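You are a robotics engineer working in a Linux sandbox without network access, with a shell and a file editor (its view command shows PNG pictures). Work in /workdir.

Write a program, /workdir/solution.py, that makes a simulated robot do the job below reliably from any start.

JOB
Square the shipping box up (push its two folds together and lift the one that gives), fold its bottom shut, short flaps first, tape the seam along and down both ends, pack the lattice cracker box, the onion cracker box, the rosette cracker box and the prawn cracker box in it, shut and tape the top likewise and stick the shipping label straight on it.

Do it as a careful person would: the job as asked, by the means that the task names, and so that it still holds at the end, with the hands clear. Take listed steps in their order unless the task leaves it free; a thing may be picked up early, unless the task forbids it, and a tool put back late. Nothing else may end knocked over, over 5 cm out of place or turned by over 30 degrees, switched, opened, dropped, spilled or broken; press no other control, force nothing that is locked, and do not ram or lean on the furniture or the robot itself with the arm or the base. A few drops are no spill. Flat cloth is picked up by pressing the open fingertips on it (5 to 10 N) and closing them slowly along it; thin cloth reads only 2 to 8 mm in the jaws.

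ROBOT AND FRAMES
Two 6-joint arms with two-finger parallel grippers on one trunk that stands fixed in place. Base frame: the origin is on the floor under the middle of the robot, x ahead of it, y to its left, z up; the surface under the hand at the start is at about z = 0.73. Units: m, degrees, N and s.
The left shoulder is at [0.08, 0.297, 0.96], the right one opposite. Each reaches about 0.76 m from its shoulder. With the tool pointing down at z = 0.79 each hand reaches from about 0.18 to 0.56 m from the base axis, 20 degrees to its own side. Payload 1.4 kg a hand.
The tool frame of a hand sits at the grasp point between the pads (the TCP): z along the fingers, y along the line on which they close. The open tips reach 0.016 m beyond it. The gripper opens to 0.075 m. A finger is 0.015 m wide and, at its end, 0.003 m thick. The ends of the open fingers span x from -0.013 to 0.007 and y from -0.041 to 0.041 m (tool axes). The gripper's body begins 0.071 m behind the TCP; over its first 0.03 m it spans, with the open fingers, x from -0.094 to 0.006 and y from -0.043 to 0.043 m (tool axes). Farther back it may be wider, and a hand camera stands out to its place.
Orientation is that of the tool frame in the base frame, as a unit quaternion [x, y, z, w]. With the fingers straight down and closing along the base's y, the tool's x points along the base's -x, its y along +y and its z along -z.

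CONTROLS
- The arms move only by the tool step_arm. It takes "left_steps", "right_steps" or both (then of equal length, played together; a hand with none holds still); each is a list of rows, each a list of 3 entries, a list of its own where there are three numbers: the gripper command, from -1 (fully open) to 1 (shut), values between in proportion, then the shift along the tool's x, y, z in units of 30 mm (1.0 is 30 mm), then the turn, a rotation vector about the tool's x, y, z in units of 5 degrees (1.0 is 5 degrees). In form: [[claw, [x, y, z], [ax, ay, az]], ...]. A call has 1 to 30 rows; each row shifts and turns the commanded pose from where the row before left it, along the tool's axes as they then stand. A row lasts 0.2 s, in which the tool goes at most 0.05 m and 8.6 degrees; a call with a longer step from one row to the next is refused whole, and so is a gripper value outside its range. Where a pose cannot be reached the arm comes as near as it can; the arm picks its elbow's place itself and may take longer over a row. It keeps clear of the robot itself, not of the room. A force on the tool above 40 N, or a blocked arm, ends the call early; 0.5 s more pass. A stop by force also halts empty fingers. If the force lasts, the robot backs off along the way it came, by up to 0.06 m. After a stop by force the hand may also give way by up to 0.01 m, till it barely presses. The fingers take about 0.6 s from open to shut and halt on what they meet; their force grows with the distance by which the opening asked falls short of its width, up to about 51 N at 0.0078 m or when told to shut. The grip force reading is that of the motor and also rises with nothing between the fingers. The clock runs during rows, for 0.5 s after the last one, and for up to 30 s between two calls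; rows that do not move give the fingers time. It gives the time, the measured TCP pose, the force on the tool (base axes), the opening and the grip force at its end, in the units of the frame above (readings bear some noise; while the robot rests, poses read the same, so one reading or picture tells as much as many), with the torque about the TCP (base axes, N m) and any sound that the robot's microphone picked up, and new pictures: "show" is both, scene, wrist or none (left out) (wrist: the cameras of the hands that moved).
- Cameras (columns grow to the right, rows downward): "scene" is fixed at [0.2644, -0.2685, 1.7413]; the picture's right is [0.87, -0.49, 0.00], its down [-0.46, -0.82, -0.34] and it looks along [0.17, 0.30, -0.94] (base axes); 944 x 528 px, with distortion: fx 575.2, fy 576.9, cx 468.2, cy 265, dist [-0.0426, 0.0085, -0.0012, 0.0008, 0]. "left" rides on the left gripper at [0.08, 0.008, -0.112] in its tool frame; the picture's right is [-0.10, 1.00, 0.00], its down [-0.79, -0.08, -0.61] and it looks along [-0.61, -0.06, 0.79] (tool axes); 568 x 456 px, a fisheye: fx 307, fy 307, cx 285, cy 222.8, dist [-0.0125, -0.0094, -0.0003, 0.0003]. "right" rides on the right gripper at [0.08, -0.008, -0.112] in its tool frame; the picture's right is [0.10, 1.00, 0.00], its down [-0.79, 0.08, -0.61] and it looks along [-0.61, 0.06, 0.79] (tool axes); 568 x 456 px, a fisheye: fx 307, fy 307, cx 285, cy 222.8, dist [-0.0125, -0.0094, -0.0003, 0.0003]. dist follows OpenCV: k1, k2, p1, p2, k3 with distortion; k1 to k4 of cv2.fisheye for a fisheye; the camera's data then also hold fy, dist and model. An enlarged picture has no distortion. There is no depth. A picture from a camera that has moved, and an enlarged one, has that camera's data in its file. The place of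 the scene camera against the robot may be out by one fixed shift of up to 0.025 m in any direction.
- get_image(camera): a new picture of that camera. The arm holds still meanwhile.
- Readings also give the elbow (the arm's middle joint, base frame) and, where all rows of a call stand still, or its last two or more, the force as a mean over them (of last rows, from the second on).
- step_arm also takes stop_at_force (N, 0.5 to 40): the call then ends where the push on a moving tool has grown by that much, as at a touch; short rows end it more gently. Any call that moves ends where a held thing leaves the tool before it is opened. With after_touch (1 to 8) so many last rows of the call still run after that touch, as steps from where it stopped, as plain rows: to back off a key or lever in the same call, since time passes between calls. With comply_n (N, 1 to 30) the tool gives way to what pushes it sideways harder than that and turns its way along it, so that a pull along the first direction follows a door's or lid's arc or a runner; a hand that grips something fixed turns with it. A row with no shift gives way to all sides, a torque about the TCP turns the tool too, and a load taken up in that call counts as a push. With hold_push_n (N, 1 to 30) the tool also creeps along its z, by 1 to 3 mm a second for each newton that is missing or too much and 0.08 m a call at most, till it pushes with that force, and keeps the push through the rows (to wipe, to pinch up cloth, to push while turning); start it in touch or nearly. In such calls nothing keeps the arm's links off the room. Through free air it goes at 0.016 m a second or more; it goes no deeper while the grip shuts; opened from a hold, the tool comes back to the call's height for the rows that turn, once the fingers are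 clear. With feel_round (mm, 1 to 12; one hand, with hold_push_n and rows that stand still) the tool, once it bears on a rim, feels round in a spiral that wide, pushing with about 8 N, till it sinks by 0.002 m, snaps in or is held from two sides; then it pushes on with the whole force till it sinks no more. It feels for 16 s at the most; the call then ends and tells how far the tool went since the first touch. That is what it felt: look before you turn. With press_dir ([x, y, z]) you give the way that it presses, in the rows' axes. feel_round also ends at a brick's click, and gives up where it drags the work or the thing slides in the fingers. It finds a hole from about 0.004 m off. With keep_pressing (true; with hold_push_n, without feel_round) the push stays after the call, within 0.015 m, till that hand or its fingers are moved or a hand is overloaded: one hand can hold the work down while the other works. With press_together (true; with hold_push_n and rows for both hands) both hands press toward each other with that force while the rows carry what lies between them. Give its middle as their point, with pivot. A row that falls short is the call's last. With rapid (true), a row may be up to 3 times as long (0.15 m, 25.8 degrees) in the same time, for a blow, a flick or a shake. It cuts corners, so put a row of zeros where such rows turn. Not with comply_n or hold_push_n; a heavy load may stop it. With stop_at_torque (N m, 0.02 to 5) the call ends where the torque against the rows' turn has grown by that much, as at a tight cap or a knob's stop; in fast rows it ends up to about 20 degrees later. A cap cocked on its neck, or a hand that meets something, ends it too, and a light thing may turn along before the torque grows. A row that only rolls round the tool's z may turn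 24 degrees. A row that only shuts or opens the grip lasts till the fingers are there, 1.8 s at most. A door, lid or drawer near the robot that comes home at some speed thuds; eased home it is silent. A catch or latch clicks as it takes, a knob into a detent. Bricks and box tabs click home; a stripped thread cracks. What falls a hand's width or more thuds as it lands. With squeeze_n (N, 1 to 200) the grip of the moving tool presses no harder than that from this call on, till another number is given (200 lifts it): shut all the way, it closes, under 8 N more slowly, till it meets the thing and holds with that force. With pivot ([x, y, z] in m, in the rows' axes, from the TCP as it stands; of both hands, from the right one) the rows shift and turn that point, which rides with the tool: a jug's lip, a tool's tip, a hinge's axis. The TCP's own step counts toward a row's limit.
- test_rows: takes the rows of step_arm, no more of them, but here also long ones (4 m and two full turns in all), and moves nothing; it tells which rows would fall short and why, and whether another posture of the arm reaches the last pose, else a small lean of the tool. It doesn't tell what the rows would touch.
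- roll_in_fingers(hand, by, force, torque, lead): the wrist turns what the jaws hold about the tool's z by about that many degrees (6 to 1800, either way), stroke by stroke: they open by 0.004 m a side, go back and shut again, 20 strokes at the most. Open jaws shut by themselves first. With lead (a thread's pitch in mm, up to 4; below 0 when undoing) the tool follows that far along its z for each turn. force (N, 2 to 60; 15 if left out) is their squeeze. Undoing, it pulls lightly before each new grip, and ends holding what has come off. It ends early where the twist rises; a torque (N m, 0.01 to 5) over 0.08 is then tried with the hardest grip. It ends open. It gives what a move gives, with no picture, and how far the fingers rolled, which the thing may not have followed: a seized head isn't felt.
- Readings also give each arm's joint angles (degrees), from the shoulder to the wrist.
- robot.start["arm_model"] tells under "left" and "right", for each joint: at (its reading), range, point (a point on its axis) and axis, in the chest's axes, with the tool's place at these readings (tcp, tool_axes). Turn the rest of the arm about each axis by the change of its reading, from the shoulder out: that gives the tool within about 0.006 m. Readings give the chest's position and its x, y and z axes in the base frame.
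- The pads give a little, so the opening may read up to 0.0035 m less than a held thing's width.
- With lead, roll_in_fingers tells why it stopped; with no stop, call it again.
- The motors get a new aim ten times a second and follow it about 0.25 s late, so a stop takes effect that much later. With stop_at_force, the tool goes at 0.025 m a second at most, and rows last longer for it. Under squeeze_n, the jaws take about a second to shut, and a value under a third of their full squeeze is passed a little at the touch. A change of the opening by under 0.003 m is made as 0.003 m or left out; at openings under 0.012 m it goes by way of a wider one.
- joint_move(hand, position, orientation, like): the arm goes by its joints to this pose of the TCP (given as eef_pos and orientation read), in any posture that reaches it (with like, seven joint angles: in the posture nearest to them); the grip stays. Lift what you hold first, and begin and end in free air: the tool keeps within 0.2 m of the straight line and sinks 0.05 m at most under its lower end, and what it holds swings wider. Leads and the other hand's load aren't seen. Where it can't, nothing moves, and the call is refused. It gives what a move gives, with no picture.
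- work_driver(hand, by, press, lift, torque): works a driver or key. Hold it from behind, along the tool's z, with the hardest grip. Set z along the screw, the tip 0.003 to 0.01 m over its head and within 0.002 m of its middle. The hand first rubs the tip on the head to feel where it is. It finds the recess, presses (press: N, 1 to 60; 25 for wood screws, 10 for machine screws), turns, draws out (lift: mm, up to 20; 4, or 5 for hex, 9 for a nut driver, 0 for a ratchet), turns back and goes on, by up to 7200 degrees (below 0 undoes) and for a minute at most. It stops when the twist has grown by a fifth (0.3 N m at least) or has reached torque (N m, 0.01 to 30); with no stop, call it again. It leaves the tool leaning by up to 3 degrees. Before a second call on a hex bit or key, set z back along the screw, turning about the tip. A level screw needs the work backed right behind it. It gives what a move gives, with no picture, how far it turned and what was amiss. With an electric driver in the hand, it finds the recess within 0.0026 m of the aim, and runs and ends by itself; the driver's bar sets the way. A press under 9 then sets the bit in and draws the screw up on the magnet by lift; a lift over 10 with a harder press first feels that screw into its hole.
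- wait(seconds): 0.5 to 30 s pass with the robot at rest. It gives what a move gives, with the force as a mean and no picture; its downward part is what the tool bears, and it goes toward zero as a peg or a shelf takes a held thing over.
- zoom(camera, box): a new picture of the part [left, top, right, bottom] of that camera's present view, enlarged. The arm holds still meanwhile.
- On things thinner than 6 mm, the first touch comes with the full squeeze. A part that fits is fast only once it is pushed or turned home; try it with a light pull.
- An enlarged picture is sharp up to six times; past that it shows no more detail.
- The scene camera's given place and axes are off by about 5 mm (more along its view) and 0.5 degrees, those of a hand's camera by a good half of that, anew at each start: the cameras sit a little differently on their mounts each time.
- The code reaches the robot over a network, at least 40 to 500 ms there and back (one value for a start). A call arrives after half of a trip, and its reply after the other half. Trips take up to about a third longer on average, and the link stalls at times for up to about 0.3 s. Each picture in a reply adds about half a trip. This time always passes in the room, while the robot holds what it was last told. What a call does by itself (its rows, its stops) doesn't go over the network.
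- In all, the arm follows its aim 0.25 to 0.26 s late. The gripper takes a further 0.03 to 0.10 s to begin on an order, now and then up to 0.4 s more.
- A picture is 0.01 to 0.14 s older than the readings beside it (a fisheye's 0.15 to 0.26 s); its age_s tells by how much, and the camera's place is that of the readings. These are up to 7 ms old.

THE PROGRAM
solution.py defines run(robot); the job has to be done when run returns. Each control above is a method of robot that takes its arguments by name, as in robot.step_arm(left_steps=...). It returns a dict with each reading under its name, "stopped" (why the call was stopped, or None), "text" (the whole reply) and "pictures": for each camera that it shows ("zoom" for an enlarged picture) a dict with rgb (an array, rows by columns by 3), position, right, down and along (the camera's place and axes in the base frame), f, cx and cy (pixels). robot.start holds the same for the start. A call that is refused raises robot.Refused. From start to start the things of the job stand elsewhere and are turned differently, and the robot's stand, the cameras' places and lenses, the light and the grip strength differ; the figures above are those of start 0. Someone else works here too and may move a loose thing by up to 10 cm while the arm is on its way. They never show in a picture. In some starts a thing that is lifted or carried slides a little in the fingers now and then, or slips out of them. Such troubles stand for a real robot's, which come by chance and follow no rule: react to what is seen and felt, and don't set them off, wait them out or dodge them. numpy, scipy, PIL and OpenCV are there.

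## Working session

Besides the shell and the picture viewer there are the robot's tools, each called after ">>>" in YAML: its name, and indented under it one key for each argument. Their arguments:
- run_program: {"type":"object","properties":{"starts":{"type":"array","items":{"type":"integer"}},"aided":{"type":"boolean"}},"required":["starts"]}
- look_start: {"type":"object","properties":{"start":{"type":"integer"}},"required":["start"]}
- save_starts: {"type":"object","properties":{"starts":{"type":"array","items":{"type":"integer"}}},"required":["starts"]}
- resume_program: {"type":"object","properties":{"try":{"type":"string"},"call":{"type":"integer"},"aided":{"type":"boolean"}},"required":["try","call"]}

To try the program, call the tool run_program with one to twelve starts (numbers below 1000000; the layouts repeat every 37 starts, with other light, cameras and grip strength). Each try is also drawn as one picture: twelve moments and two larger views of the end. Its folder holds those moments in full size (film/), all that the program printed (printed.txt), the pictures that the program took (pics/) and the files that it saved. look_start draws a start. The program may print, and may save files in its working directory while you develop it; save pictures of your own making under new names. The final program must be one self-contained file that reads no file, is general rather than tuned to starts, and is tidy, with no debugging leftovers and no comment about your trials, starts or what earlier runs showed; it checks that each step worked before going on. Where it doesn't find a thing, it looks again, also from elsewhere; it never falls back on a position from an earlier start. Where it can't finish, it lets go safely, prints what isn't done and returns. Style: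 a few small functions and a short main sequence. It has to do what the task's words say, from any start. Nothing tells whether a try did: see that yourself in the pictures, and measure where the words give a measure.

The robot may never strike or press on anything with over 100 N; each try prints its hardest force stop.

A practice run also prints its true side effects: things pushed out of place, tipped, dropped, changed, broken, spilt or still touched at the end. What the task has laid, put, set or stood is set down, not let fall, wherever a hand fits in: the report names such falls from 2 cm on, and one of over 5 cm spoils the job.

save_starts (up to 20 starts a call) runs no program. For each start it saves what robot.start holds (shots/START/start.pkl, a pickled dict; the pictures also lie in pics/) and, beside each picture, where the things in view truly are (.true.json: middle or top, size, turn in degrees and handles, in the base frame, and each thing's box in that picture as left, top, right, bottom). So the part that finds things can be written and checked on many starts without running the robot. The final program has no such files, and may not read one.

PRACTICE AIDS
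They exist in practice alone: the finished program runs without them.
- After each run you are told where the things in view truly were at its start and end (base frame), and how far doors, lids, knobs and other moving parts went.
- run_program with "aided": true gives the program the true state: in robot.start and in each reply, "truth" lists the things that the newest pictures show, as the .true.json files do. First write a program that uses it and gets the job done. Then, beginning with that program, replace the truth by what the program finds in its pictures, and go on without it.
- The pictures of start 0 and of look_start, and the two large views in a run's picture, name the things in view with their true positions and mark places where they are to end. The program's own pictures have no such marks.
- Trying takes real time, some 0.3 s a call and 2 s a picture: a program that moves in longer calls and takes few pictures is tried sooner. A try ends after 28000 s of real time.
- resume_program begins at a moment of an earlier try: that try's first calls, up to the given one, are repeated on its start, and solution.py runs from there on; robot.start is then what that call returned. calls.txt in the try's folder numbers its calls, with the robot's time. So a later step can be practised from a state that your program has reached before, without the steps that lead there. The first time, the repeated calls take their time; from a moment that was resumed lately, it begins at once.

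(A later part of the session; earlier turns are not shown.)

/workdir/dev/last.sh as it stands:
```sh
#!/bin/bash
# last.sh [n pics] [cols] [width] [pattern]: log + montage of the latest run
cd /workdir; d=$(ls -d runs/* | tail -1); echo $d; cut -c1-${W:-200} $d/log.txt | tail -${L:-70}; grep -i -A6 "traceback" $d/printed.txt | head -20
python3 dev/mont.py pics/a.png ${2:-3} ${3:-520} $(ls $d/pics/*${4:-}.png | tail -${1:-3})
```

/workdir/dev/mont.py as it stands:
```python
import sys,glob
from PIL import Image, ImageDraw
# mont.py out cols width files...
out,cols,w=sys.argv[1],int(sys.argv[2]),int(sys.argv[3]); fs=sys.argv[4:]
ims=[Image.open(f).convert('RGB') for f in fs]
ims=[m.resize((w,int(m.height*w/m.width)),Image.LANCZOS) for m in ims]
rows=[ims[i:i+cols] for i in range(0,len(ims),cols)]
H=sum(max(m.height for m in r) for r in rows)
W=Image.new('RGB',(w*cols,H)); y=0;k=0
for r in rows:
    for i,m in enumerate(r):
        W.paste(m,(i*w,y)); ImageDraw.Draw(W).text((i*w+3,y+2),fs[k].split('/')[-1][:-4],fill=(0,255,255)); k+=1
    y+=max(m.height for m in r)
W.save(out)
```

>>> resume_program:
  try: "070_start25"
  call: 236
  aided: true

```text
start 25: the program crashed; ended at 522 s after 39 calls; force stops 0; side effects: order prawn is still touched; picture: runs/071_start25/film.png
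truly, at the start (base frame, m): shipping box middle [0.487, -0.078, 0.732], turned -96.0 degrees; lattice cracker box middle [0.438, 0.198, 0.749], turned -59.0 degrees; shipping box inside top [0.443, -0.074, 0.813], turned -96.0 degrees; onion cracker box middle [0.428, 0.38, 0.749], turned -116.0 degrees; rosette cracker box middle [0.608, 0.143, 0.749], turned 148.0 degrees; prawn cracker box middle [0.547, 0.274, 0.749], turned -74.0 degrees; shipping label middle [0.665, 0.283, 0.805], turned -54.0 degrees; shipping box left bottom flap middle [0.403, -0.04, 0.738], turned to 0.0 degrees (shut 90.0, open 0.0); shipping box front bottom flap middle [0.396, -0.069, 0.732], turned to 0.0 degrees (shut 90.0, open 0.0); shipping box back bottom flap middle [0.381, -0.229, 0.741], turned to 0.0 degrees (shut 90.0, open 0.0); shipping box left wall middle [0.49, -0.048, 0.738], turned to 2.0 degrees (shut 90.0, open 0.0); shipping box back wall middle [0.472, -0.238, 0.741], turned to 178.0 degrees (shut 90.0, open 0.0); label feeder middle [0.686, 0.298, 0.767], turned -54.0 degrees; shipping box left top flap middle [0.577, -0.057, 0.738], turned to 0.0 degrees (shut 90.0, open 0.0); shipping box front top flap middle [0.578, -0.087, 0.732], turned to 0.0 degrees (shut 90.0, open 0.0); shipping box back top flap middle [0.562, -0.247, 0.741], turned to 0.0 degrees (shut 90.0, open 0.0)
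truly, at the end (base frame, m): shipping box middle [0.414, -0.068, 0.784], turned 101.0 degrees; lattice cracker box middle [0.53, -0.091, 0.757], turned -81.0 degrees; shipping box inside top [0.493, -0.052, 0.738], turned 101.0 degrees; onion cracker box middle [0.428, 0.38, 0.749], turned -116.0 degrees; rosette cracker box middle [0.612, 0.147, 0.749], turned 149.0 degrees; prawn cracker box middle [0.539, 0.274, 0.806], turned -74.0 degrees; shipping label middle [0.665, 0.283, 0.805], turned -54.0 degrees; label feeder middle [0.686, 0.298, 0.767], turned -54.0 degrees; shipping box right wall middle [0.471, 0.061, 0.783], turned to 87.6 degrees (shut 90.0, open 0.0); shipping box right top flap middle [0.472, 0.061, 0.87], turned to 0.7 degrees (shut 90.0, open 0.0); shipping box right bottom flap middle [0.48, 0.021, 0.737], turned to 91.3 degrees (shut 90.0, open 0.0); shipping box back wall middle [0.573, -0.03, 0.782], turned to 92.4 degrees (shut 90.0, open 0.0); shipping box back top flap middle [0.574, -0.029, 0.874], turned to -0.6 degrees (shut 90.0, open 0.0); shipping box back bottom flap middle [0.532, -0.038, 0.732], turned to 89.6 degrees (shut 90.0, open 0.0); red tape gun middle [0.491, -0.47, 0.759], turned 46.0 degrees; shipping box front bottom flap middle [0.453, -0.06, 0.733], turned to 90.2 degrees (shut 90.0, open 0.0)
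truly, parts that move: shipping box left bottom flap turns from 90 (shut) to 0 (open) degrees: 0 at the start, 0 to 91.6 on the way, 89.9 at the end; shipping box front bottom flap turns from 90 (shut) to 0 (open) degrees: 0 at the start, 0 to 90.2 on the way, 90.2 at the end; shipping box back bottom flap turns from 90 (shut) to 0 (open) degrees: 0 at the start, 0 to 89.7 on the way, 89.6 at the end; shipping box left wall turns from 90 (shut) to 0 (open) degrees: 2 at the start, 2 to 87.6 on the way, 87.6 at the end; shipping box back wall turns from 90 (shut) to 0 (open) degrees: 178 at the start, 92.4 to 178 on the way, 92.4 at the end; shipping box left top flap turns from 90 (shut) to 0 (open) degrees: 0 at the start, -0.8 to 0 on the way, -0.8 at the end; shipping box front top flap turns from 90 (shut) to 0 (open) degrees: 0 at the start, -2.3 to 1.3 on the way, -1.3 at the end; shipping box back top flap turns from 90 (shut) to 0 (open) degrees: 0 at the start, -0.6 to 0 on the way, -0.6 at the end
Traceback (most recent call last):
  File "solution.py", line 732, in run
    n+=' cracker box'; obs=pick(b,n,U); U=place(b,U,c,z,obs,n)
                                          ~~~~~^^^^^^^^^^^^^^^
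  File "solution.py", line 722, in place
    transit(b,'left',S(0.175),obs+solid(U),held=np.array([[0.015,0,-0.01,0.05]])); servo(b,left=S(0.17),n=2,show='left'); look(b)
    ~~~~~~~^^^^^^^^^^^^^^^^^^^^^^^^^^^^^^^^^^^^^^^^^^^^^^^^^^^^^^^^^^^^^^^^^^^^^^
  File "solution.py", line 616, in transit
    return b.go(**{h:route(h,b.cmd[h],T,obs+TRUNK,other=vspheres(o,b.T(o),0.075),held=held)},**kw)
           ~~~~^^^^^^^^^^^^^^^^^^^^^^^^^^^^^^^^^^^^^^^^^^^^^^^^^^^^^^^^^^^^^^^^^^^^^^^^^^^^^^^^^^^
  File "solution.py", line 47, in go
    A=seq[h][-1]; seq[h]+=[within(h,lerp(A,paths[h][i],(k+1)/m)) for k in range(m)]
                           ~~~~~~^^^^^^^^^^^^^^^^^^^^^^^^^^^^^^^
  File "solution.py", line 188, in within
    assert m>-12,('unreachable',h,q.round(),m)
           ^^^^^
AssertionError: ('unreachable', 'left', array([ 38.,  66.,  14.,  64.,  57., -26.]), np.float64(-15.0))
```

```bash
cd /workdir; W=150 dev/last.sh 8 4 400 left
```

```text
runs/071_start25
[ 0.474 -0.047  0.786] -79.0
lattice cracker box (0, 42, 0, 0) 30.0 51.0
w 0.0543 l[-2  0  0] {'name': 'lattice cracker box', 'centre': [0.437, 0.198, 0.749], 'size': [0.085, 0.054, 0.038], 'yaw': -60.0, 'tilt': 0, 'foot_to
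   0.13 l[  0   1 -17] [2.4, -2.1, -0.9]
   0.09 l[ 2 -1  5] [2.3, -2.0, -0.4]
   0.05 l[ 2 -2 17] [1.3, -0.6, -0.1]
   0.01 l[-3  0  1] [-0.5, 0.3, -0.1]
  down l[ 6 -4  8] [-4.1, 2.7, 0.5] 0.0541
  box [ 0.493 -0.052  0.786] -79.0 (array([ 0.045,  0.029, -0.029]), -81.0, 0) 
prawn cracker box (0, 42, 0, 0) 25.0 44.0
w 0.0545 l[ 2  0 -2] {'name': 'prawn cracker box', 'centre': [0.546, 0.274, 0.749], 'size': [0.085, 0.054, 0.038], 'yaw': -75.0, 'tilt': 0, 'foot_top_
  clamp left [ 38.  50.  28.  73.  78. -50.] 0
  clamp left [ 38.  53.  26.  73.  74. -47.] -3
  clamp left [ 38.  56.  22.  71.  71. -43.] -6
  clamp left [ 38.  58.  21.  68.  67. -38.] -8
  clamp left [ 38.  61.  25.  68.  64. -35.] -4
  clamp left [ 38.  63.  19.  66.  60. -31.] -9
Traceback (most recent call last):
  File "solution.py", line 732, in run
    n+=' cracker box'; obs=pick(b,n,U); U=place(b,U,c,z,obs,n)
```

```bash
cd /workdir; ls dev; wc -l dev/*.py | tail -60
```

```text
calchk.py
cam.py
col.py
crop.py
e1.py
e10.py
e11.py
e12.py
e13.py
e14.py
e15.py
e16.py
e17.py
e18.py
e19.py
e2.py
e20.py
e21.py
e22.py
e23.py
e24.py
e25.py
e26.py
e27.py
e28.py
e29.py
e3.py
e30.py
e31.py
e32.py
e33.py
e34.py
e35.py
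e4.py
e5.py
e6.py
e7.py
e8.py
e9.py
fl.py
gun.py
gunshape.py
kin.py
last.sh
lib0.py
mk.sh
mk7.sh
mont.py
pk.py
pl.py
steps.py
tp.py
vk.py
   19 dev/calchk.py
   22 dev/cam.py
  253 dev/col.py
    7 dev/crop.py
   22 dev/e1.py
   12 dev/e10.py
   29 dev/e11.py
   23 dev/e12.py
   12 dev/e13.py
   19 dev/e14.py
    4 dev/e15.py
   22 dev/e16.py
   30 dev/e17.py
    2 dev/e18.py
   15 dev/e19.py
   18 dev/e2.py
   24 dev/e20.py
   21 dev/e21.py
   24 dev/e22.py
   14 dev/e23.py
    5 dev/e24.py
   22 dev/e25.py
    8 dev/e26.py
   16 dev/e27.py
    5 dev/e28.py
   15 dev/e29.py
   19 dev/e3.py
    4 dev/e30.py
    8 dev/e31.py
   24 dev/e32.py
   23 dev/e33.py
    4 dev/e34.py
    6 dev/e35.py
   14 dev/e4.py
   17 dev/e5.py
   15 dev/e6.py
   13 dev/e7.py
   20 dev/e8.py
   22 dev/e9.py
   28 dev/fl.py
   35 dev/gun.py
   13 dev/gunshape.py
   90 dev/kin.py
  101 dev/lib0.py
   14 dev/mont.py
   28 dev/pk.py
   37 dev/pl.py
   69 dev/steps.py
   49 dev/tp.py
   37 dev/vk.py
 1353 total
```

```bash
cd /workdir; cat dev/mk7.sh; cat dev/lib0.py dev/kin.py
```

```text
#!/bin/bash
cd /workdir; dev/mk.sh dev/lib0.py dev/kin.py dev/gun.py dev/steps.py dev/col.py dev/vk.py dev/pl.py dev/tp.py dev/fl.py "$@"
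import numpy as np, cv2, json, pickle
from scipy.spatial.transform import Rotation as Rot
from PIL import Image
np.set_printoptions(precision=4,suppress=True,linewidth=200)
def unit(v):
    v=np.asarray(v,float); return v/np.linalg.norm(v)
def rot(axis,deg): return Rot.from_rotvec(unit(axis)*np.radians(deg)).as_matrix()
def pose(p,R):
    T=np.eye(4); T[:3,:3]=R; T[:3,3]=p; return T
def frame(z,x):
    z=unit(z); y=unit(np.cross(z,x)); return np.array([np.cross(y,z),y,z]).T
def down(yaw=0,pitch=0):
    return rot([0,0,1],yaw)@rot([0,1,0],-pitch)@np.diag([-1.,1,-1])
def lerp(A,B,s):
    w=Rot.from_matrix(A[:3,:3].T@B[:3,:3]).as_rotvec()
    return pose(A[:3,3]*(1-s)+B[:3,3]*s,A[:3,:3]@Rot.from_rotvec(w*s).as_matrix())
def gap(A,B):
    return np.linalg.norm(A[:3,3]-B[:3,3]),np.degrees(Rot.from_matrix(A[:3,:3].T@B[:3,:3]).magnitude())
def measured(r,h): return pose(r[h+'_eef_pos'],Rot.from_quat(r[h+'_orientation']).as_matrix())
def tr(r,name):
    for t in r.get('truth',[]):
        if t['name']==name: return t
class Bot:
    def __init__(s,robot,resume=None):
        s.robot=robot; s.r=robot.start; s.hist={}
        if resume:
            H=pickle.load(open(f'/workdir/runs/{resume}/cmds.pkl','rb')); s.hist=H
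            t=max(k for k in H if k<=s.r['time']+1e-6); s.cmd,s.grip=H[t]; s.hist={k:v for k,v in H.items() if k<=t}
            s.cmd=dict(s.cmd); s.grip=dict(s.grip)
            s.sc=robot.get_image(camera='scene')['pictures']['scene']; return
        s.sc=robot.get_image(camera='scene')['pictures']['scene']
        s.cmd={h:measured(s.r,h) for h in('left','right')}
        s.grip={h:(-1. if s.r[h+'_grip_width']>0.07 else 1.) for h in('left','right')}
    def T(s,h): return measured(s.r,h)
    def go(s,left=None,right=None,v=0.03,w=6.,gl=None,gr=None,hold=0,**kw):
        paths={h:([p] if isinstance(p,np.ndarray) else list(p)) for h,p in(('left',left),('right',right)) if p is not None}
        for h,g in(('left',gl),('right',gr)):
            if g is not None:
                s.grip[h]=g
                if h not in paths: paths[h]=[s.cmd[h]]*max([1]+[len(p) for p in paths.values()])
        n=len(next(iter(paths.values()))); seq={h:[s.cmd[h]] for h in paths}
        for i in range(n):
            m=1
            for h in paths:
                d,a=gap(seq[h][-1],paths[h][i]); m=max(m,int(np.ceil(d/v-1e-6)),int(np.ceil(a/w-1e-6)))
            for h in paths:
                A=seq[h][-1]; seq[h]+=[within(h,lerp(A,paths[h][i],(k+1)/m)) for k in range(m)]
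        for h in paths: seq[h]+=[seq[h][-1]]*hold
        N=len(seq[h])-1
        for a in range(0,N,30):
            b=min(N,a+30); args={}
            for h in paths:
                rows=[]
                for k in range(a,b):
                    D=np.linalg.inv(seq[h][k])@seq[h][k+1]
                    rows.append([float(s.grip[h]),(D[:3,3]/0.03).tolist(),(np.degrees(Rot.from_matrix(D[:3,:3]).as_rotvec())/5).tolist()])
                args[h+'_steps']=rows
            k2=dict(kw)
            if b<N: k2.pop('show',None)
            s.r=s.robot.step_arm(**args,**k2)
            for h in paths: s.cmd[h]=seq[h][b]
            if s.r['stopped']:
                print('STOPPED',s.r['stopped'])
                for h in paths: s.cmd[h]=s.T(h)
                break
        s.hist[s.r['time']]=(dict(s.cmd),dict(s.grip)); pickle.dump(s.hist,open('cmds.pkl','wb'))
        if 'short' in s.r['text']: print('SHORT',[l for l in s.r['text'].split('\n') if 'short' in l])
        return s.r
    def rep(s,tag=''):
        o=f'{tag} t={s.r["time"]} n={s.robot._n-1}'
        for h in('left','right'):
            T=s.T(h); e=(T[:3,3]-s.cmd[h][:3,3])*1000; a=np.degrees(Rot.from_matrix(T[:3,:3]@s.cmd[h][:3,:3].T).as_rotvec())
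            o+=f'\n   {h[0]} p={T[:3,3].round(3)} e={e.round(1)} a={a.round(1)} F={s.r[h+"_contact_force"]} w={s.r[h+"_grip_width"]} q={np.round(s.r[h+"_joint angles"]).astype(int)[[0,1,3,4,5,6]]}'
        print(o)
import builtins
_log=open('log.txt','w') if __name__!='__main__' or True else None
def print(*a,**k):
    builtins.print(*a,**k,file=_log); _log.flush()
def camR(p): 
    u,_,v=np.linalg.svd(np.array([p['right'],p['down'],p['along']],float).T); return u@v
def project(p,P,R=None,t=None):
    R=camR(p) if R is None else R; t=np.array(p['position']) if t is None else t
    q=(np.atleast_2d(P)-t)@R
    f=p['f']; fy=p.get('fy',f); m=p.get('model')
    if m=='fisheye':
        r=np.hypot(q[:,0],q[:,1])+1e-12; th=np.arctan2(r,q[:,2]); k=p['dist']
        d=th*(1+k[0]*th**2+k[1]*th**4+k[2]*th**6+k[3]*th**8)
        x,y=q[:,0]/r*d,q[:,1]/r*d
    else:
        x,y=q[:,0]/q[:,2],q[:,1]/q[:,2]
        if m=='radial':
            k1,k2,p1,p2,k3=p['dist']; r2=x*x+y*y; s=1+k1*r2+k2*r2**2+k3*r2**3
            x,y=x*s+2*p1*x*y+p2*(r2+2*x*x), y*s+p1*(r2+2*y*y)+2*p2*x*y
    return np.c_[p['cx']+f*x,p['cy']+fy*y]
def zoomat(b,P,rad,cam='scene'):
    p=b.sc if cam=='scene' else b.robot.get_image(camera=cam)['pictures'][cam]
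    H,W=p['rgb'].shape[:2]
    u,v=project(p,P)[0]; k=rad*p['f']/np.linalg.norm(np.array(P)-p['position'])
    hh=min(k,H/2); ww=min(hh*W/H,W/2); u=np.clip(u,ww,W-ww); v=np.clip(v,hh,H-hh)
    r=b.robot.zoom(camera=cam,box=[int(u-ww),int(v-hh),int(u+ww),int(v+hh)])
    return r
LIM=np.array([[-148,148],[-88,118],[2,175],[-88,88],[2,178],[-118,118]],float)
SIDE={'left':1.,'right':-1.}
def fk(h,q,links=False):
    s=SIDE[h]; q=np.asarray(q,float)
    R=rot([0,0,1],-s*q[0]); p=np.array([0.06,0.3*s,0.96])+R@[0.02,0,0]; pts=[p]
    R=R@rot([0,1,0],q[1]); p=p+R@[0,0,0.264]; pts.append(p)
    R=R@rot([0,1,0],q[2]); p=p+R@[-0.06,0,0.245]; pts.append(p)
    R=R@rot([0,1,0],q[3]); p=p+R@[0,0,0.074]; pts.append(p)
    R=R@rot([1,0,0],-s*(q[4]-90))@rot([0,0,1],-s*q[5]); p=p+R@[0.044,0,0.1665]
    return (pose(p,R),pts) if links else pose(p,R)
def ik(h,T):
    s=SIDE[h]; R=T[:3,:3]; W=T[:3,3]-R@[0.044,0,0.1665]-[0.06,0.3*s,0.96]
    az=np.degrees(np.arctan2(W[1],W[0])); A=rot([0,0,1],az); M=A.T@R
    ph=np.arctan2(M[0,2],M[2,2]); ph=ph+2*np.pi*(ph<-np.pi/4)
    yaw=np.degrees(np.arcsin(np.clip(-M[1,2],-1,1)))
    N=(rot([0,1,0],np.degrees(ph))@rot([1,0,0],yaw)).T@M
    roll=np.degrees(np.arctan2(N[1,0],N[0,0]))
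    r=np.hypot(W[0],W[1])-0.02-0.074*np.sin(ph); z=W[2]-0.074*np.cos(ph)
    a,b=0.264,np.hypot(0.06,0.245); c=(r*r+z*z-a*a-b*b)/(2*a*b)
    e=np.arccos(np.clip(c,-1,1)); q2=np.degrees(np.arctan2(r,z)-np.arctan2(b*np.sin(e),a+b*np.cos(e)))
    q3=np.degrees(e+np.arctan2(0.06,0.245))
    q=np.array([-s*az,q2,q3,np.degrees(ph)-q2-q3,90-s*yaw,-s*roll])
    m=min((q-LIM[:,0]).min(),(LIM[:,1]-q).min(),np.degrees(e)-15 if c<1 else -15-100*(c-1))
    return q,m
def joints(r,h): return np.array(r[h+'_joint angles'])[[0,1,3,4,5,6]]
def jpath(h,A,B,n=8):
    qa,qb=ik(h,A)[0],ik(h,B)[0]
    return [fk(h,qa+(qb-qa)*(k+1)/n) for k in range(n-1)]+[B]
def jgo(b,left=None,right=None,**kw):
    a={}
    for h,T in(('left',left),('right',right)):
        if T is not None:
            q,m=ik(h,T)
            if m<0: print('UNREACHABLE',h,q.round(),m)
            a[h]=jpath(h,b.cmd[h],T)
    return b.go(**a,**kw)
def up(T,dz): return pose(T[:3,3]+[0,0,dz],T[:3,:3])
def sh(T,d): return pose(T[:3,3]+d,T[:3,:3])
def tip(p,R,o=(-0.003,0,0.016)): return pose(np.array(p)-R@o,R)
def boxstate(r):
    o=[]
    for t in r.get('truth',[]):
        if t['name']=='shipping box': o.append(f"box {t['centre']} yaw {t['yaw']} tilt {t['tilt']}")
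        elif 'now' in t: o.append(f"{''.join(w[0] for w in t['name'].split()[2:])}={t['now']}")
    return ' '.join(sorted(o))
KP=np.array([80,80,80,10,10,10.])
def jac(h,q):
    T=fk(h,q); J=np.zeros((6,6))
    for i in range(6):
        d=np.zeros(6); d[i]=0.01; U=fk(h,q+d)
        J[:3,i]=(U[:3,3]-T[:3,3])/np.radians(0.01); J[3:,i]=Rot.from_matrix(U[:3,:3]@T[:3,:3].T).as_rotvec()/np.radians(0.01)
    return J
def push(h,T,F,at=None):
    q=ik(h,T)[0]; F=np.array(F,float); M=np.zeros(3) if at is None else np.cross(np.array(at)-T[:3,3],F)
    return fk(h,q+np.degrees(jac(h,q).T@np.r_[F,M]/KP))
def dq(b,h):
    q=joints(b.r,h); d=ik(h,b.cmd[h])[0]-q
    tau=jac(h,q).T@np.r_[b.r[h+'_contact_force'],b.r[h+'_ft_torque']]
    print('   dq',h,d.round(1),'tau',tau.round(2),'kp',(-tau/np.radians(d)).round(0))
def flatframe(r):
    i=tr(r,'shipping box inside'); R=rot([0,0,1],i['yaw'])
    return pose(np.r_[i['top'][:2],0.73]+R@[0.08,0.045,0],R)
def lean(toward,tilt,roll):
    """fingers down, leaning so the tips point toward the heading (deg) by tilt; roll = heading of tool -x"""
    return rot([np.sin(np.radians(toward)),-np.cos(np.radians(toward)),0],tilt)@down(roll)
def boxframe(r):
    t=tr(r,'shipping box'); return pose([t['centre'][0],t['centre'][1],0.73],rot([0,0,1],t['yaw']))
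def boxstate(r):
    o={};s=''
    for t in r.get('truth',[]):
        if t['name']=='shipping box': s=f"box {t['centre']} yaw {t['yaw']} tilt {t['tilt']}"
        elif 'now' in t: o[''.join(w[0] for w in t['name'].split()[2:])]=t['now']
    w=o.get('lw',o.get('rw',180-o.get('bw',np.nan)))
    return f"{s} wall {w} bot(l,r,f,b) {[o.get(k+'bf') for k in 'lrfb']} top {[o.get(k+'tf') for k in 'lrfb']}"
def rep2(b,tag,hs=('left','right')):
    o=f'{tag} t={b.r["time"]}'
    for h in hs:
        T=b.T(h); o+=f' | {h[0]} {T[:3,3].round(3)} e={((T[:3,3]-b.cmd[h][:3,3])*1000).round().astype(int)} F={np.round(b.r[h+"_contact_force"]).astype(int)} w={b.r[h+"_grip_width"]*1000:.0f}'
    print(o+'\n     '+boxstate(b.r))
def sync(b,h,T):
    q=ik(h,T)[0]
    b.r=b.robot.joint_move(hand=h,position=T[:3,3].tolist(),orientation=Rot.from_matrix(T[:3,:3]).as_quat().tolist(),like=[q[0],q[1],0,q[2],q[3],q[4],q[5]]); b.cmd[h]=T

def within(h,T):
    q,m=ik(h,T)
    if m>1: return T
    assert m>-12,('unreachable',h,q.round(),m)
    print('  clamp',h,q.round(),round(m))
    q[2]=max(q[2],30); return fk(h,np.clip(q,LIM[:,0]+1,LIM[:,1]-1))
def gap2grip(w): return 1-2*w/0.075
```

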